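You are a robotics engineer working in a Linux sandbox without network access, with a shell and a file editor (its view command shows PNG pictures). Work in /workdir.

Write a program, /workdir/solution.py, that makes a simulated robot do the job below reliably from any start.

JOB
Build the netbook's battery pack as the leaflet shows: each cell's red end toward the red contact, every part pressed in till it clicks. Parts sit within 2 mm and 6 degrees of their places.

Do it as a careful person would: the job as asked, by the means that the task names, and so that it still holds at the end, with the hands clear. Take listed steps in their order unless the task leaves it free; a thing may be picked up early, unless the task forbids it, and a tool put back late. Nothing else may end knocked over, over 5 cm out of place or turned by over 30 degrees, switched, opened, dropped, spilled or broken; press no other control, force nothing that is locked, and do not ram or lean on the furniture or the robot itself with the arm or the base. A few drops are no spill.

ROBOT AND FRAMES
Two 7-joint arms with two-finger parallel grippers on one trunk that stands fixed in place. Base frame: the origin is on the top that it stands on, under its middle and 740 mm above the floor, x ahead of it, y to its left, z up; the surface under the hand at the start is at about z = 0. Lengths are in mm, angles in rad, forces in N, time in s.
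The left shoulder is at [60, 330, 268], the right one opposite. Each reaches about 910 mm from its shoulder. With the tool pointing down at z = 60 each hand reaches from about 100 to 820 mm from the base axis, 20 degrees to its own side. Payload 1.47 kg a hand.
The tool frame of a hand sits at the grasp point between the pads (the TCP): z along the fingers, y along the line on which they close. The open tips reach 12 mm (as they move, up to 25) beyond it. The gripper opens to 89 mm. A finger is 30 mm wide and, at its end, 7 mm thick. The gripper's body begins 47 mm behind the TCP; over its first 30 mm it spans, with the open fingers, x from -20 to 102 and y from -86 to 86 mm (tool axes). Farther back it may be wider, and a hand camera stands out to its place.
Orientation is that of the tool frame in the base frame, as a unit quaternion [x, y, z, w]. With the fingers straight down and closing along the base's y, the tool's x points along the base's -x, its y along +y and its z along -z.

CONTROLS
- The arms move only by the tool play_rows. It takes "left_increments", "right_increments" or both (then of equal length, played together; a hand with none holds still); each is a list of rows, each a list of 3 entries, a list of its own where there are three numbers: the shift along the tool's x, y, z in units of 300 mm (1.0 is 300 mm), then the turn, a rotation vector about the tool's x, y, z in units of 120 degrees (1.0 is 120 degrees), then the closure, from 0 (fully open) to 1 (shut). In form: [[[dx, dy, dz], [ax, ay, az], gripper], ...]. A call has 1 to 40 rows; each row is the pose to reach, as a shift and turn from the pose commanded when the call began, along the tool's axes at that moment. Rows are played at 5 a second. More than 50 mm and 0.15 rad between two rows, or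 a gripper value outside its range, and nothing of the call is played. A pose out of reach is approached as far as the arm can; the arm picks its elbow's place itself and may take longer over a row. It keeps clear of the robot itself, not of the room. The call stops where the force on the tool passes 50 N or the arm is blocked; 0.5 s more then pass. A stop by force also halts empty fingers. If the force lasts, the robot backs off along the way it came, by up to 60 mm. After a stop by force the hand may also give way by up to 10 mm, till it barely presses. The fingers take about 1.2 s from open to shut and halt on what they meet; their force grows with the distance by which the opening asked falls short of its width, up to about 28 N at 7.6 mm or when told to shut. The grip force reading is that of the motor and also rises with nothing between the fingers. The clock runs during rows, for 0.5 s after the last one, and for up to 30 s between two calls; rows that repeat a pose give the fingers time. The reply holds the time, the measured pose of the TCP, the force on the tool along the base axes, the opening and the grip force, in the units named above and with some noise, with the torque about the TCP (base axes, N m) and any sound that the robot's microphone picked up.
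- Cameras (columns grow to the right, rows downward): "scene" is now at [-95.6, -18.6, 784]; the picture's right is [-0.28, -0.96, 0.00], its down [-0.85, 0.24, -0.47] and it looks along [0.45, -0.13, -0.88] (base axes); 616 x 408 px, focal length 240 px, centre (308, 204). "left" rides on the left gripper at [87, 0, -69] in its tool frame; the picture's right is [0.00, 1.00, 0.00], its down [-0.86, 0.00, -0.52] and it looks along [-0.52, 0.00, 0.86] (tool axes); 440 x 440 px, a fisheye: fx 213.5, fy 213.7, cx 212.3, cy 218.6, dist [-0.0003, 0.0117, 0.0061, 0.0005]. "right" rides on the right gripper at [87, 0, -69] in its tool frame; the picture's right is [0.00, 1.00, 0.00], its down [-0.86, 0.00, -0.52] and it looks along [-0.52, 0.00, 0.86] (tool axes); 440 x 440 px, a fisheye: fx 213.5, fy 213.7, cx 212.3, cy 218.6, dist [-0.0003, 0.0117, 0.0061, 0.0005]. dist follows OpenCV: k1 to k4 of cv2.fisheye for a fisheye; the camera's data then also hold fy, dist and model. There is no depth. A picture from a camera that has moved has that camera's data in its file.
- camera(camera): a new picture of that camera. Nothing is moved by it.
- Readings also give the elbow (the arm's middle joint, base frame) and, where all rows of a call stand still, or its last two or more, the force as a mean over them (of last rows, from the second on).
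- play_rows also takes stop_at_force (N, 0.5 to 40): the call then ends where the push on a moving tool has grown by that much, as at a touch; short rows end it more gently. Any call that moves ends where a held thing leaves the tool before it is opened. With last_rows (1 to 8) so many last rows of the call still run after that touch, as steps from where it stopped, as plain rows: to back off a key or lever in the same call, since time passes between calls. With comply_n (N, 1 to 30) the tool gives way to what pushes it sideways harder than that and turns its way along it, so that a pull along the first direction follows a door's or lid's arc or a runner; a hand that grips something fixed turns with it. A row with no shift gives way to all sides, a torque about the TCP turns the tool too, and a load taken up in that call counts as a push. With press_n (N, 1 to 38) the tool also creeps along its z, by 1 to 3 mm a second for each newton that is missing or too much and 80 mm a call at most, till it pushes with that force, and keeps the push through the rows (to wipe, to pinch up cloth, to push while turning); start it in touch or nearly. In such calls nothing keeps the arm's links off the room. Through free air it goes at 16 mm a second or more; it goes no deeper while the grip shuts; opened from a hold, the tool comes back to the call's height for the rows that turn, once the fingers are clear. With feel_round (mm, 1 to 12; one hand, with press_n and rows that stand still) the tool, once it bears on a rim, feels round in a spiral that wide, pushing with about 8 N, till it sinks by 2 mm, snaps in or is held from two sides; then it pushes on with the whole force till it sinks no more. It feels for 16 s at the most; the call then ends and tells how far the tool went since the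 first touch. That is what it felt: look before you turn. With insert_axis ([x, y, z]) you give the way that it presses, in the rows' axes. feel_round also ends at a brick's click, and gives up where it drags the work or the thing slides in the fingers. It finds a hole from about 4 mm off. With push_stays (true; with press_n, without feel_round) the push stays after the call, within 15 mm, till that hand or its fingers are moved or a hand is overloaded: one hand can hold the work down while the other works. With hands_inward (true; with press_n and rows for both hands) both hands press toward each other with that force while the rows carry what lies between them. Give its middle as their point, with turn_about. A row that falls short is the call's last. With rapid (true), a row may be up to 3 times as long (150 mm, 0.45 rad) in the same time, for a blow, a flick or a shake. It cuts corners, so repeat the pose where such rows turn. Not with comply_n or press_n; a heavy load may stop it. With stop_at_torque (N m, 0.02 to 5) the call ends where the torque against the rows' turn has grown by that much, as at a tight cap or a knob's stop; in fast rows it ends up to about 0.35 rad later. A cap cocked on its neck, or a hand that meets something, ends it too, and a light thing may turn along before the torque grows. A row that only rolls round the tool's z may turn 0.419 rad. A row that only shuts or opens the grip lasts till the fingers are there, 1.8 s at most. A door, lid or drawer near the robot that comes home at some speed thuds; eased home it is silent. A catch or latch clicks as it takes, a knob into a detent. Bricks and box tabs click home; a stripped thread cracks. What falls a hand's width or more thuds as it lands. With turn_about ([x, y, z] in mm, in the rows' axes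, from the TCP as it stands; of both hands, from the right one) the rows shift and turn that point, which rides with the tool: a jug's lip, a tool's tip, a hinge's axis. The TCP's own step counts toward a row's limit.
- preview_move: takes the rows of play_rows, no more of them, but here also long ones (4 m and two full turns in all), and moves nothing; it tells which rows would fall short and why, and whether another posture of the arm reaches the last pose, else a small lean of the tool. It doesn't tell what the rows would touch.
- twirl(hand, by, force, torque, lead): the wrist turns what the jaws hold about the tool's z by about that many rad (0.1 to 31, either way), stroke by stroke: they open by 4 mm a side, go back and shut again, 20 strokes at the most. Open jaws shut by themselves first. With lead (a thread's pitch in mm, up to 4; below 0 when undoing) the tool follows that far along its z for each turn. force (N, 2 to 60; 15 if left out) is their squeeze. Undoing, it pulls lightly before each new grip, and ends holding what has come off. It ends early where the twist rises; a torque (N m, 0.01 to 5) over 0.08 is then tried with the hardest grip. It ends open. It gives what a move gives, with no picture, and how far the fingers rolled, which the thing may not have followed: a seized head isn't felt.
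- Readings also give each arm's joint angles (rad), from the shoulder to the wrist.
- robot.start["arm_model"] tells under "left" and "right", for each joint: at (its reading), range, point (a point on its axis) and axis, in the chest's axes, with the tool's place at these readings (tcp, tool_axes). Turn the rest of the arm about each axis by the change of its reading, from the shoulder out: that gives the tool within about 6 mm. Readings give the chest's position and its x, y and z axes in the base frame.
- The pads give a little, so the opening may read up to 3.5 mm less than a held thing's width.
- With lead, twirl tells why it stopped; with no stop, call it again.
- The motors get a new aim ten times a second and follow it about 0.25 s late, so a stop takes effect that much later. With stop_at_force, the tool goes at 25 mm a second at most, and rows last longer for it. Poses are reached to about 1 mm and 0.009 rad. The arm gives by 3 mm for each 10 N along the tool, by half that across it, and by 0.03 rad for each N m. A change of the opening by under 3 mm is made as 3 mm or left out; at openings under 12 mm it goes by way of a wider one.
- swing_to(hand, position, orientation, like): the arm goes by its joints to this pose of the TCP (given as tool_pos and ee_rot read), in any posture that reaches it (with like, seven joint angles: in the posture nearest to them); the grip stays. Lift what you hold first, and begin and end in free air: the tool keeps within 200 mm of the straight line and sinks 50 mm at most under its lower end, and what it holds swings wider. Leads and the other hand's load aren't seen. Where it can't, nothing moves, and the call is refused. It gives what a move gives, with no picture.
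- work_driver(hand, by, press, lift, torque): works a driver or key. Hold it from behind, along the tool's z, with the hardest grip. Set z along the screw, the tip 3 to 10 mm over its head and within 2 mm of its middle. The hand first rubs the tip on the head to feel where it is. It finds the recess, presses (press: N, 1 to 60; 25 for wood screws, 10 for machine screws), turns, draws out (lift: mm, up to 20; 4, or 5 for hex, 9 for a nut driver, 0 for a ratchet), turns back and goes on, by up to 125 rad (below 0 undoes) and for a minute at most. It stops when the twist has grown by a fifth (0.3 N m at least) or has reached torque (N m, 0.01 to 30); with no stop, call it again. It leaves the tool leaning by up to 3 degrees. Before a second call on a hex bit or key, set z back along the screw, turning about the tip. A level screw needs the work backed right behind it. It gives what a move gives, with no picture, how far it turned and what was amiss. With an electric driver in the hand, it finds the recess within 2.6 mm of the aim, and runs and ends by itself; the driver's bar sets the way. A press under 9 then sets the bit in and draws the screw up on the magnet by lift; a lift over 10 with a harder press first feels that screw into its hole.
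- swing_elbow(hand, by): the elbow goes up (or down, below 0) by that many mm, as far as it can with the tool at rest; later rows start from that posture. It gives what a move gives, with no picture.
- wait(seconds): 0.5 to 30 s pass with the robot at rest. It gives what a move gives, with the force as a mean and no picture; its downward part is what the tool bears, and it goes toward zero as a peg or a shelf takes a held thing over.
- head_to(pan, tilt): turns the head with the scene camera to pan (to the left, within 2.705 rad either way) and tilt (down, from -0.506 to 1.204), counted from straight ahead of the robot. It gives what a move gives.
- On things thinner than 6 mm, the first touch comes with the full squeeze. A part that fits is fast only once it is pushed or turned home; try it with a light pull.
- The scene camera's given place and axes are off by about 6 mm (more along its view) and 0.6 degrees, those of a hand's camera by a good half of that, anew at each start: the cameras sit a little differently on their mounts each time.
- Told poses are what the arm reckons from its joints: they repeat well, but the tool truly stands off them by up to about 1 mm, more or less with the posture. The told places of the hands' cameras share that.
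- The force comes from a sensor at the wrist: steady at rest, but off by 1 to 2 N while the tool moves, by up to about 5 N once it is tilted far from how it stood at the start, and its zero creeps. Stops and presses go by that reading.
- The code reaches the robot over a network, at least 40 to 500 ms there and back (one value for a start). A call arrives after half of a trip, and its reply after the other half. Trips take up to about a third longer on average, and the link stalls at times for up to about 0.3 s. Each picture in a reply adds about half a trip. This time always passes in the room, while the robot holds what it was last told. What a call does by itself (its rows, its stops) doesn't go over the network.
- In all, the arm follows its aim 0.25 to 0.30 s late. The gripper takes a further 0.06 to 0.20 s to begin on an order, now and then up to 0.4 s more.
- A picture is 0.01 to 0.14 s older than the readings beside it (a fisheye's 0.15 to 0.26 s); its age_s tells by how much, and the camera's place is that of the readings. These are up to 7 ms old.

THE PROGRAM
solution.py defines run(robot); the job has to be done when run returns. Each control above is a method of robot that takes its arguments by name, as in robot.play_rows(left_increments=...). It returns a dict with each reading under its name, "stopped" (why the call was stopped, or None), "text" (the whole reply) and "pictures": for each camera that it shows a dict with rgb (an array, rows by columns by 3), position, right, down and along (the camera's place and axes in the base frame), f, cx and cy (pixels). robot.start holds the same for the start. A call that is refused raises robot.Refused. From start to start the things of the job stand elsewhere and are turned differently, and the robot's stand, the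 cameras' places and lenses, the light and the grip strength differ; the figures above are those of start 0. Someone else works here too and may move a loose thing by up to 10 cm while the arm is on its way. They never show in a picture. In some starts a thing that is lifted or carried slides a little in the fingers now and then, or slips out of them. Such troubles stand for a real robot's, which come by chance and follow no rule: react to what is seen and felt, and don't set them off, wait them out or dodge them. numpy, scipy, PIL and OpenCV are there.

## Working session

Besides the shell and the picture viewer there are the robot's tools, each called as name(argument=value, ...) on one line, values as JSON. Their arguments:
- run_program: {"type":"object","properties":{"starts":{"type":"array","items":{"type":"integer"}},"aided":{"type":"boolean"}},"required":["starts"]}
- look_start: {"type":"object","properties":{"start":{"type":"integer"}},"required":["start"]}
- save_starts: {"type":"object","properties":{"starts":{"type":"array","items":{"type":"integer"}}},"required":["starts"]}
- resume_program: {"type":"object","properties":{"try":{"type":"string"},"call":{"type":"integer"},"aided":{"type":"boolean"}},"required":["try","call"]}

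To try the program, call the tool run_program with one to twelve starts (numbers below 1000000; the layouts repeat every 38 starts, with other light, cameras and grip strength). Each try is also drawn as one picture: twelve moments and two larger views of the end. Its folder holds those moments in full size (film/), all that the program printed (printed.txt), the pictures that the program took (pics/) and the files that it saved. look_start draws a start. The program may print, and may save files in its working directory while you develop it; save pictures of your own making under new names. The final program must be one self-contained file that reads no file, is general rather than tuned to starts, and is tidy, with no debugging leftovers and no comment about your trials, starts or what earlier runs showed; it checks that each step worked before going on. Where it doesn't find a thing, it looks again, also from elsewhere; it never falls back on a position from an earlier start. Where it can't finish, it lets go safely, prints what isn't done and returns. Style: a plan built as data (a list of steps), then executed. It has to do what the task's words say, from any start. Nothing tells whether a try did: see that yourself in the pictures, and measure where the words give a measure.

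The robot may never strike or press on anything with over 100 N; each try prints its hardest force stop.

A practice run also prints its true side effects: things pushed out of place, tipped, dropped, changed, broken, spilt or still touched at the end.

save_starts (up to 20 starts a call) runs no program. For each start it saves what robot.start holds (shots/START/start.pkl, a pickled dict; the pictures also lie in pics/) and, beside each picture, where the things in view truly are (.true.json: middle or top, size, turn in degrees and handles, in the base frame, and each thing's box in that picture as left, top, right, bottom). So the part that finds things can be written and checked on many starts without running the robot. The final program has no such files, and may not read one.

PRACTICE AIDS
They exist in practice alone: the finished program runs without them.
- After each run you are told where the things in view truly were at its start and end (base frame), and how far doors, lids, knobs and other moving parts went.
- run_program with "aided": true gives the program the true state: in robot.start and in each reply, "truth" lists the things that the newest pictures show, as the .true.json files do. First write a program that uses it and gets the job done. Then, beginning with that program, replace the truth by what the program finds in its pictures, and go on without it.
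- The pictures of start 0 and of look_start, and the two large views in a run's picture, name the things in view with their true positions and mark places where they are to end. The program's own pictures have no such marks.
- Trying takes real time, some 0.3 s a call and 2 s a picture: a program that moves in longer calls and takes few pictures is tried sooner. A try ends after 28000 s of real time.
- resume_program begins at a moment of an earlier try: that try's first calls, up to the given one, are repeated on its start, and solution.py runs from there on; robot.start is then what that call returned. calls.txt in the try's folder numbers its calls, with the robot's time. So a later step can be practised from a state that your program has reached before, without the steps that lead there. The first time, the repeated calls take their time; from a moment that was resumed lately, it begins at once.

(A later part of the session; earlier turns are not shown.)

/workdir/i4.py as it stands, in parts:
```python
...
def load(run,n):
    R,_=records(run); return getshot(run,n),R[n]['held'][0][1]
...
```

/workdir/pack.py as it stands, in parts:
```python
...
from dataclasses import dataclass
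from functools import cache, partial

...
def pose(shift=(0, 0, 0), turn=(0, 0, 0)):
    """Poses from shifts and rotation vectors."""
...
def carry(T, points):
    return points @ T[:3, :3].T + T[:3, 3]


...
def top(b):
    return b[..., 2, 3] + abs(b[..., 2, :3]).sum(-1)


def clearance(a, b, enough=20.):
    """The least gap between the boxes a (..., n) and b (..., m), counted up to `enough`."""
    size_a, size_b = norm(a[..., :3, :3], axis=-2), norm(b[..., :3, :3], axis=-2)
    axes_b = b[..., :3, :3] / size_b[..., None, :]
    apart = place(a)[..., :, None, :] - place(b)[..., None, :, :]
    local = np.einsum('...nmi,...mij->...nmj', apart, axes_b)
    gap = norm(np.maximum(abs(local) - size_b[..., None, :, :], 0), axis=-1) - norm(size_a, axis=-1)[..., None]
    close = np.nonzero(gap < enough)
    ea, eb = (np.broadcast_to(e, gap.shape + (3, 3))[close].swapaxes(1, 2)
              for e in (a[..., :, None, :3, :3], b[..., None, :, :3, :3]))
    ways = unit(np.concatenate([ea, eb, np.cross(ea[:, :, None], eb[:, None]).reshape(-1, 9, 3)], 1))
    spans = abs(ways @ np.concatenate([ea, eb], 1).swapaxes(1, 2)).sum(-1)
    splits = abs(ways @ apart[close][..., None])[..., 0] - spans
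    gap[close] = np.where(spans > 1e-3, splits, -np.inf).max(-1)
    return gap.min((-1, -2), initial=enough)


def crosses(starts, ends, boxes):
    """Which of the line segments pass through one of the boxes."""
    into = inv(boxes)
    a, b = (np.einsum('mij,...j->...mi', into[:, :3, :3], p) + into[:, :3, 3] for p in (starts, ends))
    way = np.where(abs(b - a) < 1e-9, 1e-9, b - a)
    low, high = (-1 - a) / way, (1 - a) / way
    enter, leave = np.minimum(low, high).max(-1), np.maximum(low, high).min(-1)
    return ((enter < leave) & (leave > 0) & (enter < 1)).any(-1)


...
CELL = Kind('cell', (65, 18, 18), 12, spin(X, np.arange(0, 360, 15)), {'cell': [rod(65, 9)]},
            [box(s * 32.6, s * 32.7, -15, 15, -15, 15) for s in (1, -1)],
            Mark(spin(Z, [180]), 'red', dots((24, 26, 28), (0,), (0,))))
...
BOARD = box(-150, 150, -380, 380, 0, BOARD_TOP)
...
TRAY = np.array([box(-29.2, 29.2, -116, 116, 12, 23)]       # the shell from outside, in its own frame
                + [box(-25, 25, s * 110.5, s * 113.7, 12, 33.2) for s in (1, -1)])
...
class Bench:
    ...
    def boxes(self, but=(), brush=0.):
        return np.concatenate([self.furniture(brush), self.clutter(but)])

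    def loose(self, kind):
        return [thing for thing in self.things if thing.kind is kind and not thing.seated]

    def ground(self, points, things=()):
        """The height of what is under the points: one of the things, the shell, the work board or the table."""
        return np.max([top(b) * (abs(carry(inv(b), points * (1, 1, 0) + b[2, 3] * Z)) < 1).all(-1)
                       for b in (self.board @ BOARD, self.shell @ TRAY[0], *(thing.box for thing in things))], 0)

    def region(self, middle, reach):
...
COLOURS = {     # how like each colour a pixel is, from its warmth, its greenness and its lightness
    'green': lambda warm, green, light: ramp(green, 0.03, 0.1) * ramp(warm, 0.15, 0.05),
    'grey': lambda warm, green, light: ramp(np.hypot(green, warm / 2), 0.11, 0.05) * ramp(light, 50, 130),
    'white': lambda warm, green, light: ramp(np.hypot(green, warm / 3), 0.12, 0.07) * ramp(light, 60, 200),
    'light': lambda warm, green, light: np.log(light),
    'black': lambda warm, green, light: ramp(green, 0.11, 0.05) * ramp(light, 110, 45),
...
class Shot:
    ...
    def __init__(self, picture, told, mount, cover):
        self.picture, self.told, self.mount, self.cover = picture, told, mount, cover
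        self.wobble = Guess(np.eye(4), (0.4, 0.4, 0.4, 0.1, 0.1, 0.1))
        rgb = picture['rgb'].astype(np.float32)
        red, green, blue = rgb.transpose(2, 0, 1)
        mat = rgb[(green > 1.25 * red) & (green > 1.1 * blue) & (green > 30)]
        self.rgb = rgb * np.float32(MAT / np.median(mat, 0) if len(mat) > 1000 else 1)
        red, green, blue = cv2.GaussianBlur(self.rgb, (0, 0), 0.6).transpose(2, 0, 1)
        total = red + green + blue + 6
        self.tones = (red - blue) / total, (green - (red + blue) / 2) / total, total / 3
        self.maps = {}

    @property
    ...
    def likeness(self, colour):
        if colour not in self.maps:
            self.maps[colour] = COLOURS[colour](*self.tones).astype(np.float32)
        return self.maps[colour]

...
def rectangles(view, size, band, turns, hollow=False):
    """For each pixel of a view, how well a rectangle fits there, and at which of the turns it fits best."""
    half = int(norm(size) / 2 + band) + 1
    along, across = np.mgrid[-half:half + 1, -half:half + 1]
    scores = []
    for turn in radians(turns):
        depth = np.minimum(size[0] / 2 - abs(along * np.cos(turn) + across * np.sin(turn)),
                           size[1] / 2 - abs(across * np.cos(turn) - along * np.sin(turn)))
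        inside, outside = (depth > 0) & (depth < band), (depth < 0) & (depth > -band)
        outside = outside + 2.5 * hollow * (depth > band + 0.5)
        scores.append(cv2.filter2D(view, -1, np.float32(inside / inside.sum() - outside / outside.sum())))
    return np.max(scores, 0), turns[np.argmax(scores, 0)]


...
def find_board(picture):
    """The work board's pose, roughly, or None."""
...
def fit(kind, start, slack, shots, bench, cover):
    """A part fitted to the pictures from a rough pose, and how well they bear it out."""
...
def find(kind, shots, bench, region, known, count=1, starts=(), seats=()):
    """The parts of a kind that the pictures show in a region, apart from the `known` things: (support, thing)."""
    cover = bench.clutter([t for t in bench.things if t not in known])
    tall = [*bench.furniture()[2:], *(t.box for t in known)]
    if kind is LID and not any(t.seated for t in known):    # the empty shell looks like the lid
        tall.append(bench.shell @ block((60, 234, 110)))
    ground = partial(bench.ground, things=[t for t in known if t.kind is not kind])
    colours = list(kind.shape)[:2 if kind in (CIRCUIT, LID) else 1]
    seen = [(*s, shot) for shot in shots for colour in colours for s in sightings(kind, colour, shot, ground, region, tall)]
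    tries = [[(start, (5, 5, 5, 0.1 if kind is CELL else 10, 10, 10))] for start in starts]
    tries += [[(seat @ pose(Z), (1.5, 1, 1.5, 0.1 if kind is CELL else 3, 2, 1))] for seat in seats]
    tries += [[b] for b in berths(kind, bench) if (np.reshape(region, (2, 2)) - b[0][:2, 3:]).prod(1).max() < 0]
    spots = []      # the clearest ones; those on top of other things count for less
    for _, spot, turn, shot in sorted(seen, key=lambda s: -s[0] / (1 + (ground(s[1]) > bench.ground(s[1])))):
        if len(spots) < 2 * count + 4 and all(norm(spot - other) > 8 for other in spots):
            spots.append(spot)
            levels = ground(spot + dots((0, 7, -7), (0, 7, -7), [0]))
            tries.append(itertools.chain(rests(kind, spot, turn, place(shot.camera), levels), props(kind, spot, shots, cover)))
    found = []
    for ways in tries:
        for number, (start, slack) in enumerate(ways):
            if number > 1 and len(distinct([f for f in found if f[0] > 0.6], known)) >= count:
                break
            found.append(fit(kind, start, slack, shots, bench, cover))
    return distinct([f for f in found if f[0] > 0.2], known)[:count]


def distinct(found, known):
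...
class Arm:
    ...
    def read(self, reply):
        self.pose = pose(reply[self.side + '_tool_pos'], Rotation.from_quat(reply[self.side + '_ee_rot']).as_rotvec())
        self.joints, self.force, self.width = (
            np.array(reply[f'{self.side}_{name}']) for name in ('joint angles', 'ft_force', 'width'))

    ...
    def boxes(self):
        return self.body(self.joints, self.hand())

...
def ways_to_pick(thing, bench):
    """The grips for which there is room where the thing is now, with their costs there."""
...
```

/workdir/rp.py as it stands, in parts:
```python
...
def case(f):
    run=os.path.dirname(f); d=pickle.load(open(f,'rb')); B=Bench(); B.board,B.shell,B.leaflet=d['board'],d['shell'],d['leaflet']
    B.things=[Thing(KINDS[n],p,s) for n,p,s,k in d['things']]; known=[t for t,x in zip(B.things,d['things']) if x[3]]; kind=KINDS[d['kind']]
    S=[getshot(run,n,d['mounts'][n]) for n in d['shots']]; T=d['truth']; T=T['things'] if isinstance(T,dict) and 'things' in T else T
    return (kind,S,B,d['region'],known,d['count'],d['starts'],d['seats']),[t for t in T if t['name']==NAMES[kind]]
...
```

run_program(starts=[330,331,332,333,334,335,336,337,338,339,340,341])

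```text
start 330: the program ran to its end; ended at 1516 s after 811 calls; force stops 0; side effects: none; picture: runs/051_start330/film.png
truly, at the start (base frame, mm): black contact middle [361.0, 152.0, 15.0], turned -3.0 degrees; link contact middle [474.0, 154.0, 15.0], turned 29.0 degrees; link contact middle [506.0, 207.0, 3.0], turned 178.0 degrees; red contact middle [469.0, 264.0, 15.0], turned -115.0 degrees; lithium cell middle [454.0, -189.0, 21.0], turned 16.0 degrees; lithium cell middle [494.0, -395.0, 20.0], turned -165.0 degrees; lithium cell middle [373.0, -257.0, 21.0], turned 71.0 degrees; lithium cell middle [376.0, -502.0, 9.0], turned 179.0 degrees; lithium cell middle [235.0, -73.0, 21.0], turned 26.0 degrees; lithium cell middle [210.0, -172.0, 21.0], turned -135.0 degrees; protection board middle [322.0, 308.0, 15.0], turned 172.0 degrees; blade connector middle [200.0, 233.0, 15.0], turned 15.0 degrees; battery lid middle [443.0, -18.0, 19.0], turned 91.0 degrees; battery leaflet middle [609.0, -104.0, 133.0], turned -89.0 degrees; battery shell middle [330.0, -45.0, 23.0], turned -90.0 degrees; green work board middle [340.0, -45.0, 10.0], turned -90.0 degrees
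truly, at the end (base frame, mm): black contact middle [335.0, 63.0, 24.0], turned 90.0 degrees; link contact middle [335.0, -80.0, 24.0], turned 90.0 degrees; link contact middle [335.0, -9.0, 24.0], turned -89.0 degrees; red contact middle [335.0, -152.0, 24.0], turned 89.0 degrees; lithium cell middle [346.0, -45.0, 23.0], turned -90.0 degrees; lithium cell middle [324.0, -45.0, 23.0], turned -90.0 degrees; lithium cell middle [324.0, -116.0, 23.0], turned -90.0 degrees; lithium cell middle [347.0, 27.0, 23.0], turned -90.0 degrees; lithium cell middle [324.0, 27.0, 23.0], turned -90.0 degrees; lithium cell middle [346.0, -116.0, 23.0], turned -90.0 degrees; battery lid middle [330.0, -45.0, 29.0], turned -90.0 degrees
protection board: pressed in
blade connector: pressed in
black contact: the black contact slipped out of the left hand
black contact: the fingers missed the black contact
black contact: the black contact slipped out of the right hand
black contact: pressed in
red contact: the red contact slipped out of the left hand
red contact: pressed in
left link: pressed in
right link: pressed in
left back cell: pressed in
middle back cell: pressed in
right back cell: pressed in
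left front cell: pressed in
middle front cell: pressed in
right front cell: pressed in
lid: pressed in

start 331: the program ran to its end; ended at 1395 s after 743 calls; force stops 0; side effects: none; picture: runs/051_start331/film.png
truly, at the start (base frame, mm): black contact middle [381.0, 143.0, 15.0], turned -70.0 degrees; link contact middle [415.0, 175.0, 25.0], turned -90.0 degrees; link contact middle [369.0, 238.0, 15.0], turned -85.0 degrees; red contact middle [486.0, 313.0, 15.0], turned -27.0 degrees; lithium cell middle [402.0, -212.0, 21.0], turned 81.0 degrees; lithium cell middle [391.0, -347.0, 21.0], turned 119.0 degrees; lithium cell middle [500.0, -224.0, 9.0], turned 90.0 degrees; lithium cell middle [323.0, -396.0, 21.0], turned 111.0 degrees; lithium cell middle [216.0, -66.0, 21.0], turned -30.0 degrees; lithium cell middle [225.0, -172.0, 21.0], turned -91.0 degrees; protection board middle [398.0, 307.0, 15.0], turned -17.0 degrees; blade connector middle [194.0, 164.0, 15.0], turned 127.0 degrees; battery lid middle [440.0, -45.0, 19.0], turned -90.0 degrees; battery leaflet middle [603.0, -86.0, 133.0], turned -90.0 degrees; battery shell middle [330.0, -45.0, 23.0], turned -90.0 degrees; green work board middle [340.0, -45.0, 10.0], turned -90.0 degrees
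truly, at the end (base frame, mm): black contact middle [336.0, 63.0, 24.0], turned 90.0 degrees; link contact middle [336.0, -9.0, 24.0], turned 90.0 degrees; link contact middle [336.0, -80.0, 24.0], turned -90.0 degrees; red contact middle [336.0, -152.0, 24.0], turned 91.0 degrees; lithium cell middle [325.0, -45.0, 23.0], turned -90.0 degrees; lithium cell middle [325.0, 27.0, 23.0], turned -89.0 degrees; lithium cell middle [325.0, -116.0, 23.0], turned -90.0 degrees; lithium cell middle [347.0, 27.0, 23.0], turned -90.0 degrees; lithium cell middle [347.0, -116.0, 23.0], turned -90.0 degrees; lithium cell middle [347.0, -45.0, 23.0], turned -90.0 degrees; battery lid middle [330.0, -45.0, 29.0], turned -90.0 degrees
protection board: pressed in
blade connector: pressed in
black contact: pressed in
red contact: pressed in
left link: pressed in
right link: pressed in
left back cell: pressed in
middle back cell: pressed in
right back cell: pressed in
left front cell: pressed in
middle front cell: pressed in
right front cell: pressed in
lid: pressed in

start 332: the program ran to its end; ended at 1370 s after 761 calls; force stops 0; side effects: none; picture: runs/051_start332/film.png
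truly, at the start (base frame, mm): black contact middle [389.0, -49.0, 15.0], turned 8.0 degrees; link contact middle [302.0, 118.0, 15.0], turned -122.0 degrees; link contact middle [364.0, 225.0, 15.0], turned 86.0 degrees; red contact middle [335.0, 331.0, 15.0], turned 72.0 degrees; lithium cell middle [424.0, -240.0, 26.0], turned -90.0 degrees; lithium cell middle [485.0, -292.0, 21.0], turned 179.0 degrees; lithium cell middle [382.0, -206.0, 21.0], turned 86.0 degrees; lithium cell middle [461.0, -415.0, 21.0], turned 127.0 degrees; lithium cell middle [194.0, -225.0, 21.0], turned 103.0 degrees; lithium cell middle [274.0, -345.0, 26.0], turned -90.0 degrees; protection board middle [325.0, 200.0, 25.0], turned -90.0 degrees; blade connector middle [220.0, -53.0, 15.0], turned 68.0 degrees; battery lid middle [440.0, -45.0, 19.0], turned -90.0 degrees; battery leaflet middle [611.0, -39.0, 133.0], turned -89.0 degrees; battery shell middle [330.0, -45.0, 23.0], turned -90.0 degrees; green work board middle [340.0, -45.0, 10.0], turned -90.0 degrees
truly, at the end (base frame, mm): black contact middle [336.0, 63.0, 24.0], turned -90.0 degrees; link contact middle [336.0, -9.0, 24.0], turned -90.0 degrees; link contact middle [336.0, -80.0, 24.0], turned 90.0 degrees; red contact middle [336.0, -152.0, 24.0], turned 90.0 degrees; lithium cell middle [325.0, -45.0, 23.0], turned -90.0 degrees; lithium cell middle [347.0, -116.0, 23.0], turned -90.0 degrees; lithium cell middle [325.0, -116.0, 23.0], turned -90.0 degrees; lithium cell middle [347.0, 27.0, 23.0], turned -90.0 degrees; lithium cell middle [325.0, 27.0, 23.0], turned -90.0 degrees; lithium cell middle [347.0, -45.0, 23.0], turned -90.0 degrees; battery lid middle [330.0, -45.0, 29.0], turned -90.0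 degrees
protection board: pressed in
blade connector: pressed in
black contact: pressed in
red contact: pressed in
left link: the yellow contact slipped out of the right hand
left link: the fingers missed the yellow contact
left link: pressed in
right link: pressed in
left back cell: pressed in
middle back cell: pressed in
right back cell: pressed in
left front cell: pressed in
middle front cell: pressed in
right front cell: pressed in
lid: pressed in

start 333: the program ran to its end; ended at 1229 s after 733 calls; force stops 0; side effects: none; picture: runs/051_start333/film.png
truly, at the start (base frame, mm): black contact middle [478.0, 265.0, 15.0], turned -42.0 degrees; link contact middle [424.0, 200.0, 15.0], turned -80.0 degrees; link contact middle [346.0, 380.0, 15.0], turned -76.0 degrees; red contact middle [395.0, 348.0, 15.0], turned 108.0 degrees; lithium cell middle [424.0, -140.0, 26.0], turned -90.0 degrees; lithium cell middle [323.0, -263.0, 21.0], turned 77.0 degrees; lithium cell middle [311.0, -132.0, 21.0], turned 127.0 degrees; lithium cell middle [485.0, -271.0, 21.0], turned 93.0 degrees; lithium cell middle [251.0, 159.0, 21.0], turned -52.0 degrees; lithium cell middle [155.0, -124.0, 9.0], turned -156.0 degrees; protection board middle [459.0, 388.0, 15.0], turned 103.0 degrees; blade connector middle [250.0, 235.0, 15.0], turned 82.0 degrees; battery lid middle [440.0, 55.0, 19.0], turned -90.0 degrees; battery leaflet middle [607.0, 31.0, 133.0], turned -90.0 degrees; battery shell middle [330.0, 55.0, 23.0], turned -90.0 degrees; green work board middle [340.0, 55.0, 10.0], turned -90.0 degrees
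truly, at the end (base frame, mm): battery lid middle [330.0, 55.0, 29.0], turned -90.0 degrees
protection board: pressed in
blade connector: the blade connector has been moved
blade connector: pressed in
black contact: pressed in
red contact: pressed in
left link: pressed in
right link: pressed in
left back cell: pressed in
middle back cell: pressed in
right back cell: pressed in
left front cell: pressed in
middle front cell: pressed in
right front cell: pressed in
lid: pressed in

start 334: the program ran to its end; ended at 1195 s after 691 calls; force stops 0; side effects: none; picture: runs/051_start334/film.png
truly, at the start (base frame, mm): black contact middle [380.0, 99.0, 15.0], turned -56.0 degrees; link contact middle [462.0, 107.0, 15.0], turned -82.0 degrees; link contact middle [456.0, 296.0, 15.0], turned 90.0 degrees; red contact middle [333.0, 318.0, 15.0], turned 52.0 degrees; lithium cell middle [457.0, -253.0, 21.0], turned 63.0 degrees; lithium cell middle [469.0, -420.0, 21.0], turned 95.0 degrees; lithium cell middle [397.0, -223.0, 21.0], turned 107.0 degrees; lithium cell middle [296.0, -350.0, 21.0], turned 84.0 degrees; lithium cell middle [265.0, -106.0, 21.0], turned -97.0 degrees; lithium cell middle [164.0, -293.0, 9.0], turned -104.0 degrees; protection board middle [325.0, 200.0, 25.0], turned -90.0 degrees; blade connector middle [201.0, -62.0, 15.0], turned -55.0 degrees; battery lid middle [440.0, -45.0, 19.0], turned -90.0 degrees; battery shell middle [330.0, -45.0, 23.0], turned -90.0 degrees; battery leaflet middle [607.0, -40.0, 133.0], turned -89.0 degrees; green work board middle [340.0, -45.0, 10.0], turned -90.0 degrees
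truly, at the end (base frame, mm): black contact middle [336.0, 62.0, 24.0], turned -90.0 degrees; link contact middle [336.0, -81.0, 24.0], turned 89.0 degrees; link contact middle [336.0, -9.0, 24.0], turned -90.0 degrees; red contact middle [336.0, -152.0, 24.0], turned -90.0 degrees; lithium cell middle [347.0, -116.0, 23.0], turned -90.0 degrees; lithium cell middle [347.0, 27.0, 23.0], turned -90.0 degrees; lithium cell middle [325.0, 27.0, 23.0], turned -90.0 degrees; lithium cell middle [325.0, -45.0, 23.0], turned -90.0 degrees; lithium cell middle [347.0, -45.0, 23.0], turned -90.0 degrees; lithium cell middle [325.0, -116.0, 23.0], turned -90.0 degrees; battery lid middle [330.0, -45.0, 29.0], turned -90.0 degrees
protection board: pressed in
blade connector: pressed in
black contact: pressed in
red contact: pressed in
left link: pressed in
right link: pressed in
left back cell: pressed in
middle back cell: pressed in
right back cell: pressed in
left front cell: pressed in
middle front cell: pressed in
right front cell: pressed in
lid: pressed in

start 335: the program ran to its end; ended at 1249 s after 718 calls; force stops 0; side effects: none; picture: runs/051_start335/film.png
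truly, at the start (base frame, mm): black contact middle [376.0, 253.0, 15.0], turned -74.0 degrees; link contact middle [328.0, 272.0, 15.0], turned 7.0 degrees; link contact middle [327.0, 324.0, 15.0], turned 166.0 degrees; red contact middle [312.0, 405.0, 15.0], turned 80.0 degrees; lithium cell middle [374.0, -140.0, 26.0], turned -90.0 degrees; lithium cell middle [394.0, -316.0, 21.0], turned -63.0 degrees; lithium cell middle [246.0, -76.0, 21.0], turned 164.0 degrees; lithium cell middle [260.0, -221.0, 21.0], turned 139.0 degrees; lithium cell middle [184.0, 200.0, 21.0], turned 107.0 degrees; lithium cell middle [147.0, -162.0, 21.0], turned 109.0 degrees; protection board middle [423.0, 352.0, 15.0], turned -87.0 degrees; blade connector middle [167.0, 120.0, 15.0], turned 77.0 degrees; battery lid middle [390.0, 55.0, 19.0], turned -90.0 degrees; battery leaflet middle [557.0, 58.0, 133.0], turned -90.0 degrees; battery shell middle [280.0, 55.0, 23.0], turned -90.0 degrees; green work board middle [290.0, 55.0, 10.0], turned -90.0 degrees
truly, at the end (base frame, mm): battery lid middle [281.0, 55.0, 29.0], turned -90.0 degrees
protection board: pressed in
blade connector: the blade connector has been moved
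blade connector: pressed in
black contact: pressed in
red contact: pressed in
left link: pressed in
right link: pressed in
left back cell: pressed in
middle back cell: pressed in
right back cell: pressed in
left front cell: pressed in
middle front cell: pressed in
right front cell: pressed in
lid: pressed in

start 336: the program ran to its end; ended at 1236 s after 746 calls; force stops 0; side effects: none; picture: runs/051_start336/film.png
truly, at the start (base frame, mm): black contact middle [415.0, 125.0, 25.0], turned -90.0 degrees; link contact middle [342.0, 97.0, 15.0], turned -116.0 degrees; link contact middle [423.0, 331.0, 15.0], turned 65.0 degrees; red contact middle [487.0, 273.0, 15.0], turned -12.0 degrees; lithium cell middle [424.0, -240.0, 26.0], turned -90.0 degrees; lithium cell middle [472.0, -376.0, 21.0], turned 27.0 degrees; lithium cell middle [380.0, -182.0, 21.0], turned 179.0 degrees; lithium cell middle [313.0, -387.0, 21.0], turned 50.0 degrees; lithium cell middle [244.0, -138.0, 21.0], turned 37.0 degrees; lithium cell middle [216.0, -386.0, 21.0], turned -98.0 degrees; protection board middle [435.0, 207.0, 15.0], turned -169.0 degrees; blade connector middle [264.0, 252.0, 15.0], turned -174.0 degrees; battery lid middle [420.0, -41.0, 19.0], turned -82.0 degrees; battery leaflet middle [605.0, -45.0, 133.0], turned -90.0 degrees; battery shell middle [330.0, -45.0, 23.0], turned -90.0 degrees; green work board middle [340.0, -45.0, 10.0], turned -90.0 degrees
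truly, at the end (base frame, mm): black contact middle [336.0, 62.0, 24.0], turned -90.0 degrees; link contact middle [336.0, -9.0, 24.0], turned -91.0 degrees; link contact middle [336.0, -81.0, 24.0], turned -90.0 degrees; red contact middle [336.0, -152.0, 24.0], turned 90.0 degrees; lithium cell middle [325.0, -117.0, 23.0], turned -90.0 degrees; lithium cell middle [347.0, 26.0, 23.0], turned -90.0 degrees; lithium cell middle [347.0, -117.0, 23.0], turned -90.0 degrees; lithium cell middle [347.0, -45.0, 23.0], turned -90.0 degrees; lithium cell middle [325.0, 26.0, 23.0], turned -90.0 degrees; lithium cell middle [325.0, -45.0, 23.0], turned -90.0 degrees; battery lid middle [330.0, -45.0, 29.0], turned -90.0 degrees
protection board: pressed in
blade connector: pressed in
black contact: pressed in
red contact: pressed in
left link: pressed in
right link: pressed in
left back cell: pressed in
middle back cell: pressed in
right back cell: pressed in
left front cell: pressed in
middle front cell: pressed in
right front cell: pressed in
lid: pressed in

start 337: the program did not end by itself; ended at 92 s after 55 calls; force stops 0; side effects: none; picture: runs/051_start337/film.png
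truly, at the start (base frame, mm): black contact middle [390.0, 103.0, 15.0], turned -133.0 degrees; link contact middle [468.0, 86.0, 15.0], turned 29.0 degrees; link contact middle [368.0, 229.0, 15.0], turned -61.0 degrees; red contact middle [468.0, 217.0, 15.0], turned -122.0 degrees; lithium cell middle [460.0, -308.0, 21.0], turned -112.0 degrees; lithium cell middle [448.0, -450.0, 21.0], turned -137.0 degrees; lithium cell middle [373.0, -272.0, 21.0], turned -89.0 degrees; lithium cell middle [289.0, -551.0, 9.0], turned 132.0 degrees; lithium cell middle [224.0, -179.0, 21.0], turned 166.0 degrees; lithium cell middle [198.0, -289.0, 21.0], turned -149.0 degrees; protection board middle [400.0, 284.0, 15.0], turned 172.0 degrees; blade connector middle [181.0, 82.0, 12.0], turned -165.0 degrees; battery lid middle [440.0, -95.0, 19.0], turned -90.0 degrees; battery leaflet middle [605.0, -95.0, 133.0], turned -90.0 degrees; battery shell middle [330.0, -95.0, 23.0], turned -90.0 degrees; green work board middle [340.0, -95.0, 10.0], turned -90.0 degrees
truly, at the end (base frame, mm): black contact middle [390.0, 103.0, 15.0], turned -133.0 degrees; link contact middle [468.0, 86.0, 15.0], turned 29.0 degrees; link contact middle [368.0, 229.0, 15.0], turned -61.0 degrees; red contact middle [468.0, 217.0, 15.0], turned -122.0 degrees; lithium cell middle [460.0, -308.0, 21.0], turned -112.0 degrees; lithium cell middle [448.0, -450.0, 21.0], turned -137.0 degrees; lithium cell middle [373.0, -272.0, 21.0], turned -89.0 degrees; lithium cell middle [289.0, -551.0, 9.0], turned 132.0 degrees; lithium cell middle [224.0, -179.0, 21.0], turned 166.0 degrees; lithium cell middle [198.0, -289.0, 21.0], turned -149.0 degrees; protection board middle [400.0, 284.0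, 15.0], turned 172.0 degrees; blade connector middle [181.0, 82.0, 12.0], turned -165.0 degrees; battery lid middle [440.0, -95.0, 19.0], turned -90.0 degrees

start 338: the program ran to its end; ended at 1756 s after 811 calls; force stops 0; side effects: none; picture: runs/051_start338/film.png
truly, at the start (base frame, mm): black contact middle [355.0, 82.0, 15.0], turned -166.0 degrees; link contact middle [394.0, 45.0, 15.0], turned 100.0 degrees; link contact middle [315.0, 265.0, 15.0], turned -93.0 degrees; red contact middle [296.0, 226.0, 15.0], turned -103.0 degrees; lithium cell middle [417.0, -221.0, 21.0], turned 0.0 degrees; lithium cell middle [481.0, -422.0, 21.0], turned 161.0 degrees; lithium cell middle [349.0, -290.0, 26.0], turned -90.0 degrees; lithium cell middle [316.0, -446.0, 21.0], turned 94.0 degrees; lithium cell middle [174.0, -154.0, 17.0], turned 166.0 degrees; lithium cell middle [158.0, -310.0, 9.0], turned 117.0 degrees; protection board middle [414.0, 291.0, 14.0], turned 88.0 degrees; blade connector middle [177.0, -22.0, 10.0], turned 156.0 degrees; battery lid middle [440.0, -95.0, 19.0], turned -90.0 degrees; battery shell middle [330.0, -95.0, 23.0], turned -90.0 degrees; green work board middle [340.0, -95.0, 10.0], turned -90.0 degrees; battery leaflet middle [612.0, -64.0, 133.0], turned -91.0 degrees
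truly, at the end (base frame, mm): black contact middle [336.0, 12.0, 24.0], turned -90.0 degrees; link contact middle [336.0, -131.0, 24.0], turned 90.0 degrees; link contact middle [336.0, -59.0, 24.0], turned -90.0 degrees; red contact middle [336.0, -202.0, 24.0], turned -91.0 degrees; lithium cell middle [325.0, -95.0, 23.0], turned -90.0 degrees; lithium cell middle [347.0, -23.0, 23.0], turned -90.0 degrees; lithium cell middle [347.0, -166.0, 23.0], turned -90.0 degrees; lithium cell middle [347.0, -95.0, 23.0], turned -90.0 degrees; lithium cell middle [325.0, -23.0, 23.0], turned -90.0 degrees; lithium cell middle [325.0, -166.0, 23.0], turned -90.0 degrees; battery lid middle [330.0, -95.0, 29.0], turned -90.0 degrees
protection board: the protection board slipped out of the left hand
protection board: pressed in
blade connector: pressed in
black contact: pressed in
red contact: pressed in
left link: pressed in
right link: pressed in
left back cell: pressed in
middle back cell: pressed in
right back cell: pressed in
left front cell: pressed in
middle front cell: pressed in
right front cell: the right hand cannot get there
right front cell: pressed in
lid: pressed in

start 339: the program ran to its end; ended at 1381 s after 787 calls; force stops 0; side effects: none; picture: runs/051_start339/film.png
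truly, at the start (base frame, mm): black contact middle [291.0, 137.0, 15.0], turned 156.0 degrees; link contact middle [426.0, 139.0, 15.0], turned 17.0 degrees; link contact middle [448.0, 230.0, 12.0], turned 0.0 degrees; red contact middle [379.0, 344.0, 11.0], turned 90.0 degrees; lithium cell middle [374.0, -240.0, 26.0], turned -90.0 degrees; lithium cell middle [451.0, -394.0, 18.0], turned 174.0 degrees; lithium cell middle [266.0, -249.0, 21.0], turned 88.0 degrees; lithium cell middle [355.0, -441.0, 9.0], turned 6.0 degrees; lithium cell middle [144.0, -195.0, 21.0], turned 119.0 degrees; lithium cell middle [45.0, -184.0, 9.0], turned -47.0 degrees; protection board middle [249.0, 301.0, 15.0], turned 57.0 degrees; blade connector middle [116.0, -16.0, 3.0], turned 95.0 degrees; battery lid middle [390.0, -45.0, 19.0], turned -90.0 degrees; battery leaflet middle [559.0, -34.0, 133.0], turned -91.0 degrees; battery shell middle [280.0, -45.0, 23.0], turned -90.0 degrees; green work board middle [290.0, -45.0, 10.0], turned -90.0 degrees
truly, at the end (base frame, mm): black contact middle [286.0, 63.0, 24.0], turned -90.0 degrees; link contact middle [286.0, -9.0, 24.0], turned -89.0 degrees; link contact middle [286.0, -80.0, 24.0], turned 90.0 degrees; red contact middle [286.0, -152.0, 24.0], turned -90.0 degrees; lithium cell middle [275.0, 27.0, 23.0], turned -90.0 degrees; lithium cell middle [275.0, -45.0, 23.0], turned -90.0 degrees; lithium cell middle [297.0, -45.0, 23.0], turned -90.0 degrees; lithium cell middle [275.0, -116.0, 23.0], turned -90.0 degrees; lithium cell middle [297.0, -116.0, 23.0], turned -90.0 degrees; lithium cell middle [297.0, 27.0, 23.0], turned -90.0 degrees; battery lid middle [280.0, -45.0, 29.0], turned -90.0 degrees
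protection board: pressed in
blade connector: the hands find no place to meet
blade connector: the hands find no place to meet
blade connector: the hands find no place to meet
blade connector: pressed in
black contact: pressed in
red contact: pressed in
left link: pressed in
right link: pressed in
left back cell: the left hand cannot get there
left back cell: the left hand cannot get there
left back cell: pressed in
middle back cell: pressed in
right back cell: pressed in
left front cell: pressed in
middle front cell: pressed in
right front cell: pressed in
lid: pressed in

start 340: the program ran to its end; ended at 1213 s after 720 calls; force stops 0; side effects: none; picture: runs/051_start340/film.png
truly, at the start (base frame, mm): black contact middle [470.0, 59.0, 15.0], turned -33.0 degrees; link contact middle [376.0, 31.0, 15.0], turned -3.0 degrees; link contact middle [363.0, 140.0, 15.0], turned 7.0 degrees; red contact middle [351.0, 300.0, 10.0], turned 90.0 degrees; lithium cell middle [424.0, -290.0, 26.0], turned -90.0 degrees; lithium cell middle [438.0, -455.0, 21.0], turned 70.0 degrees; lithium cell middle [382.0, -256.0, 21.0], turned -96.0 degrees; lithium cell middle [375.0, -394.0, 21.0], turned 99.0 degrees; lithium cell middle [195.0, -132.0, 21.0], turned -48.0 degrees; lithium cell middle [227.0, -368.0, 21.0], turned -147.0 degrees; protection board middle [452.0, 258.0, 15.0], turned 148.0 degrees; blade connector middle [253.0, 112.0, 15.0], turned -19.0 degrees; battery lid middle [440.0, -95.0, 19.0], turned -90.0 degrees; battery shell middle [330.0, -95.0, 23.0], turned -90.0 degrees; green work board middle [340.0, -95.0, 10.0], turned -90.0 degrees; battery leaflet middle [604.0, -104.0, 133.0], turned -90.0 degrees
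truly, at the end (base frame, mm): black contact middle [336.0, 13.0, 24.0], turned 90.0 degrees; link contact middle [336.0, -130.0, 24.0], turned -90.0 degrees; link contact middle [336.0, -59.0, 24.0], turned -91.0 degrees; red contact middle [336.0, -202.0, 24.0], turned 90.0 degrees; lithium cell middle [347.0, -166.0, 23.0], turned -90.0 degrees; lithium cell middle [325.0, -23.0, 23.0], turned -90.0 degrees; lithium cell middle [325.0, -166.0, 23.0], turned -90.0 degrees; lithium cell middle [347.0, -95.0, 23.0], turned -90.0 degrees; lithium cell middle [347.0, -23.0, 23.0], turned -90.0 degrees; battery lid middle [330.0, -95.0, 29.0], turned -90.0 degrees
protection board: pressed in
blade connector: the blade connector has been moved
blade connector: pressed in
black contact: pressed in
red contact: pressed in
left link: pressed in
right link: pressed in
left back cell: pressed in
middle back cell: pressed in
right back cell: pressed in
left front cell: pressed in
middle front cell: pressed in
right front cell: pressed in
lid: pressed in

start 341: the program did not end by itself; ended at 950 s after 508 calls; force stops 0; side effects: pack cell6 is still touched; picture: runs/051_start341/film.png
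truly, at the start (base frame, mm): black contact middle [312.0, 6.0, 15.0], turned 63.0 degrees; link contact middle [375.0, 70.0, 15.0], turned 164.0 degrees; link contact middle [471.0, 183.0, 15.0], turned -85.0 degrees; red contact middle [356.0, 223.0, 15.0], turned 87.0 degrees; lithium cell middle [424.0, -340.0, 26.0], turned -90.0 degrees; lithium cell middle [409.0, -521.0, 21.0], turned -15.0 degrees; lithium cell middle [349.0, -340.0, 26.0], turned -90.0 degrees; lithium cell middle [320.0, -487.0, 21.0], turned -111.0 degrees; lithium cell middle [161.0, -412.0, 15.0], turned 22.0 degrees; lithium cell middle [209.0, -339.0, 21.0], turned 59.0 degrees; protection board middle [492.0, 122.0, 15.0], turned 31.0 degrees; blade connector middle [223.0, -148.0, 15.0], turned 38.0 degrees; battery lid middle [440.0, -145.0, 19.0], turned -90.0 degrees; battery leaflet middle [605.0, -145.0, 133.0], turned -90.0 degrees; replacement battery middle [215.0, -885.0, 9.0], turned 2.0 degrees; netbook charger middle [170.0, -980.0, 14.0], turned -4.0 degrees
truly, at the end (base frame, mm): link contact middle [336.0, -181.0, 24.0], turned 89.0 degrees; lithium cell middle [424.0, -340.0, 26.0], turned -90.0 degrees; lithium cell middle [347.0, -145.0, 23.0], turned -90.0 degrees; lithium cell middle [349.0, -340.0, 26.0], turned -90.0 degrees; lithium cell middle [347.0, -74.0, 23.0], turned -90.0 degrees; lithium cell middle [161.0, -412.0, 15.0], turned 22.0 degrees; lithium cell middle [345.0, -217.0, 51.0], turned -90.0 degrees; protection board middle [308.0, -120.0, 24.0], turned -90.0 degrees; blade connector middle [308.0, -217.0, 24.0], turned 89.0 degrees; battery lid middle [440.0, -145.0, 19.0], turned -90.0 degrees; battery shell middle [330.0, -145.0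, 23.0], turned -90.0 degrees; green work board middle [340.0, -145.0, 10.0], turned -90.0 degrees; battery leaflet middle [605.0, -145.0, 133.0], turned -90.0 degrees
protection board: pressed in
blade connector: pressed in
black contact: pressed in
red contact: pressed in
left link: pressed in
right link: pressed in
left back cell: pressed in
middle back cell: pressed in
```

```bash
cd /workdir; export OMP_NUM_THREADS=1; python3 - <<'P'
def rep(f,a,b):
    s=open(f).read(); assert s.count(a)==1,(f,a); open(f,'w').write(s.replace(a,b))
rep('src/10_geometry.py','''counted up to `enough`."""
''','''counted up to `enough`."""
    if a.ndim > b.ndim == 3 and len(a) > 250:     # in batches, to spare memory
        return np.concatenate([clearance(batch, b, enough) for batch in np.array_split(a, len(a) // 125)])
''')
rep('src/10_geometry.py','''pass through one of the boxes."""
''','''pass through one of the boxes."""
    if len(boxes) > 1 and np.broadcast(starts, ends).size * len(boxes) > 3e5:
        return crosses(starts, ends, boxes[::2]) | crosses(starts, ends, boxes[1::2])
''')
rep('src/30_vision.py','''        red, green, blue = cv2.GaussianBlur(self.rgb, (0, 0), 0.6).transpose(2, 0, 1)
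        total = red + green + blue + 6
        self.tones = (red - blue) / total, (green - (red + blue) / 2) / total, total / 3
        self.maps = {}
''','''        self.maps = {}      # how like a colour each pixel is
''')
rep('src/30_vision.py','''            self.maps[colour] = COLOURS[colour](*self.tones).astype(np.float32)
''','''            red, green, blue = cv2.GaussianBlur(self.rgb, (0, 0), 0.6).transpose(2, 0, 1)
            total = red + green + blue + 6
            tones = (red - blue) / total, (green - (red + blue) / 2) / total, total / 3
            self.maps[colour] = COLOURS[colour](*tones).astype(np.float32)
''')
rep('src/30_vision.py','''            found.append(fit(kind, start, slack, shots, bench, cover))
    return distinct''','''            found.append(fit(kind, start, slack, shots, bench, cover))
    for shot in shots:
        shot.maps.clear()
    return distinct''')
P
./build.sh; python3 m1.py; cat > eq.py <<'P'
import sys,importlib,pickle,glob,re,hashlib,numpy as np
sys.modules['pack']=importlib.import_module(sys.argv[1])
from pack import *
import rp
out=[]; run='runs/050_start300'
for f in sorted(glob.glob(run+'/find5?_[cr]e*.pkl'))+sorted(glob.glob(run+'/find[1-3]??_*.pkl'))[:5]:
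    args,T=rp.case(f); out+=[np.r_[s,t.pose.ravel()] for s,t in find(*args)]
B=args[2]
for t in B.loose(CELL)[:3]: out.append(np.array([w.cost for w in ways_to_pick(t,B)]))
print(sys.argv[1],len(out),hashlib.md5(np.concatenate(out).round(6).tobytes()).hexdigest())
P
python3 eq.py pack & python3 eq.py final_051; wait
```

```text
after import 79
shots                        peak   50 MB kept   47  rss 132 max 131 0.3s
16 shots
calibrate-like               peak   18 MB kept   11  rss 149 max 149 2.7s
find black contact           peak   94 MB kept    0  rss 154 max 241 13.2s
find cell                    peak   59 MB kept    0  rss 177 max 241 20.0s
find lid                     peak   56 MB kept    0  rss 157 max 241 9.5s
find protection board        peak  126 MB kept    0  rss 157 max 292 42.3s
find red contact             peak   88 MB kept    0  rss 167 max 292 12.4s
find yellow contact          peak   77 MB kept    0  rss 159 max 292 18.4s
ways_to_pick cell            peak   29 MB kept    7  rss 159 max 292 8.9s
ways_to_pick cell            peak   13 MB kept    0  rss 159 max 292 3.4s
ways_to_pick blade connector peak    6 MB kept    2  rss 160 max 292 23.4s
ways_to_pick yellow contact  peak    7 MB kept    1  rss 161 max 292 16.2s
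ways_to_pick yellow contact  peak    5 MB kept    0  rss 161 max 292 0.4s
ways_to_pick lid             peak    6 MB kept    0  rss 161 max 292 0.5s
handier                      peak   15 MB kept    0  rss 161 max 292 4.0s
look                         peak   23 MB kept    0  rss 161 max 292 0.6s
survey                       peak   22 MB kept    0  rss 161 max 292 0.5s
lay_down                     peak   14 MB kept    0  rss 161 max 292 1.2s
present                      peak   25 MB kept    0  rss 161 max 292 1.3s
pack 15 6adc3f060ef1b3bb7d506f8c311bc427
final_051 15 6adc3f060ef1b3bb7d506f8c311bc427
```

```bash
cd /workdir; export OMP_NUM_THREADS=1; python3 - <<'P'
def rep(f,a,b):
    s=open(f).read(); assert s.count(a)==1,(f,a); open(f,'w').write(s.replace(a,b))
rep('src/30_vision.py','''    scores = []
    for turn in radians(turns):
        depth = np.minimum(size[0] / 2 - abs(along * np.cos(turn) + across * np.sin(turn)),
                           size[1] / 2 - abs(across * np.cos(turn) - along * np.sin(turn)))
''','''    best, best_turn = np.full_like(view, -np.inf), np.zeros(view.shape)
    for turn, cos, sin in zip(turns, np.cos(radians(turns)), np.sin(radians(turns))):
        depth = np.minimum(size[0] / 2 - abs(along * cos + across * sin), size[1] / 2 - abs(across * cos - along * sin))
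''')
rep('src/30_vision.py','''        scores.append(cv2.filter2D(view, -1, np.float32(inside / inside.sum() - outside / outside.sum())))
    return np.max(scores, 0), turns[np.argmax(scores, 0)]
''','''        score = cv2.filter2D(view, -1, np.float32(inside / inside.sum() - outside / outside.sum()))
        best, best_turn = np.maximum(best, score), np.where(score > best, turn, best_turn)
    return best, best_turn
''')
P
./build.sh; python3 eq.py pack & python3 m1.py | head -10; wait; awk 'length>128' pack.py | wc -l; python3 - <<'P'
import pickle,glob,numpy as np,pack,final_051
print(max(abs(pack.find_board(p)-final_051.find_board(p)).max() for p in (pickle.load(open(f,'rb'))['pictures']['scene'] for f in glob.glob('shots/*/start.pkl'))))
P
```

```text
pack 15 6adc3f060ef1b3bb7d506f8c311bc427
after import 79
shots                        peak   50 MB kept   47  rss 132 max 132 0.2s
16 shots
calibrate-like               peak   18 MB kept   11  rss 149 max 149 2.4s
find black contact           peak   94 MB kept    0  rss 137 max 241 13.3s
find cell                    peak   52 MB kept    0  rss 157 max 241 21.5s
find lid                     peak   40 MB kept    0  rss 164 max 241 9.5s
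find protection board        peak  126 MB kept    0  rss 164 max 269 45.4s
find red contact             peak   88 MB kept    0  rss 168 max 269 12.8s
find yellow contact          peak   77 MB kept    0  rss 224 max 269 16.8s
0
0.0
```

```bash
cd /workdir; export OMP_NUM_THREADS=1; python3 - <<'P'
def rep(f,a,b):
    s=open(f).read(); assert s.count(a)==1,(f,a); open(f,'w').write(s.replace(a,b))
rep('src/20_things.py','''        return np.max([top(b) * (abs(carry(inv(b), points * (1, 1, 0) + b[2, 3] * Z)) < 1).all(-1)
                       for b in (self.board @ BOARD, self.shell @ TRAY[0], *(thing.box for thing in things))], 0)
''','''        return reduce(np.maximum, (top(b) * (abs(carry(inv(b), points * (1, 1, 0) + b[2, 3] * Z)) < 1).all(-1)
                                   for b in (self.board @ BOARD, self.shell @ TRAY[0], *(thing.box for thing in things))))
''')
rep('src/10_geometry.py','import cache, partial','import cache, partial, reduce')
P
./build.sh; python3 eq.py pack & python3 m1.py | sed -n '5,10p'; wait; awk 'length>128' pack.py | wc -l
```

```text
pack 15 6adc3f060ef1b3bb7d506f8c311bc427
find black contact           peak   53 MB kept    0  rss 137 max 204 17.1s
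find cell                    peak   55 MB kept    0  rss 159 max 204 30.6s
find lid                     peak   40 MB kept    0  rss 159 max 204 10.4s
find protection board        peak   72 MB kept    0  rss 159 max 221 56.4s
find red contact             peak   53 MB kept    0  rss 159 max 221 19.1s
find yellow contact          peak   53 MB kept    0  rss 160 max 221 24.5s
0
```

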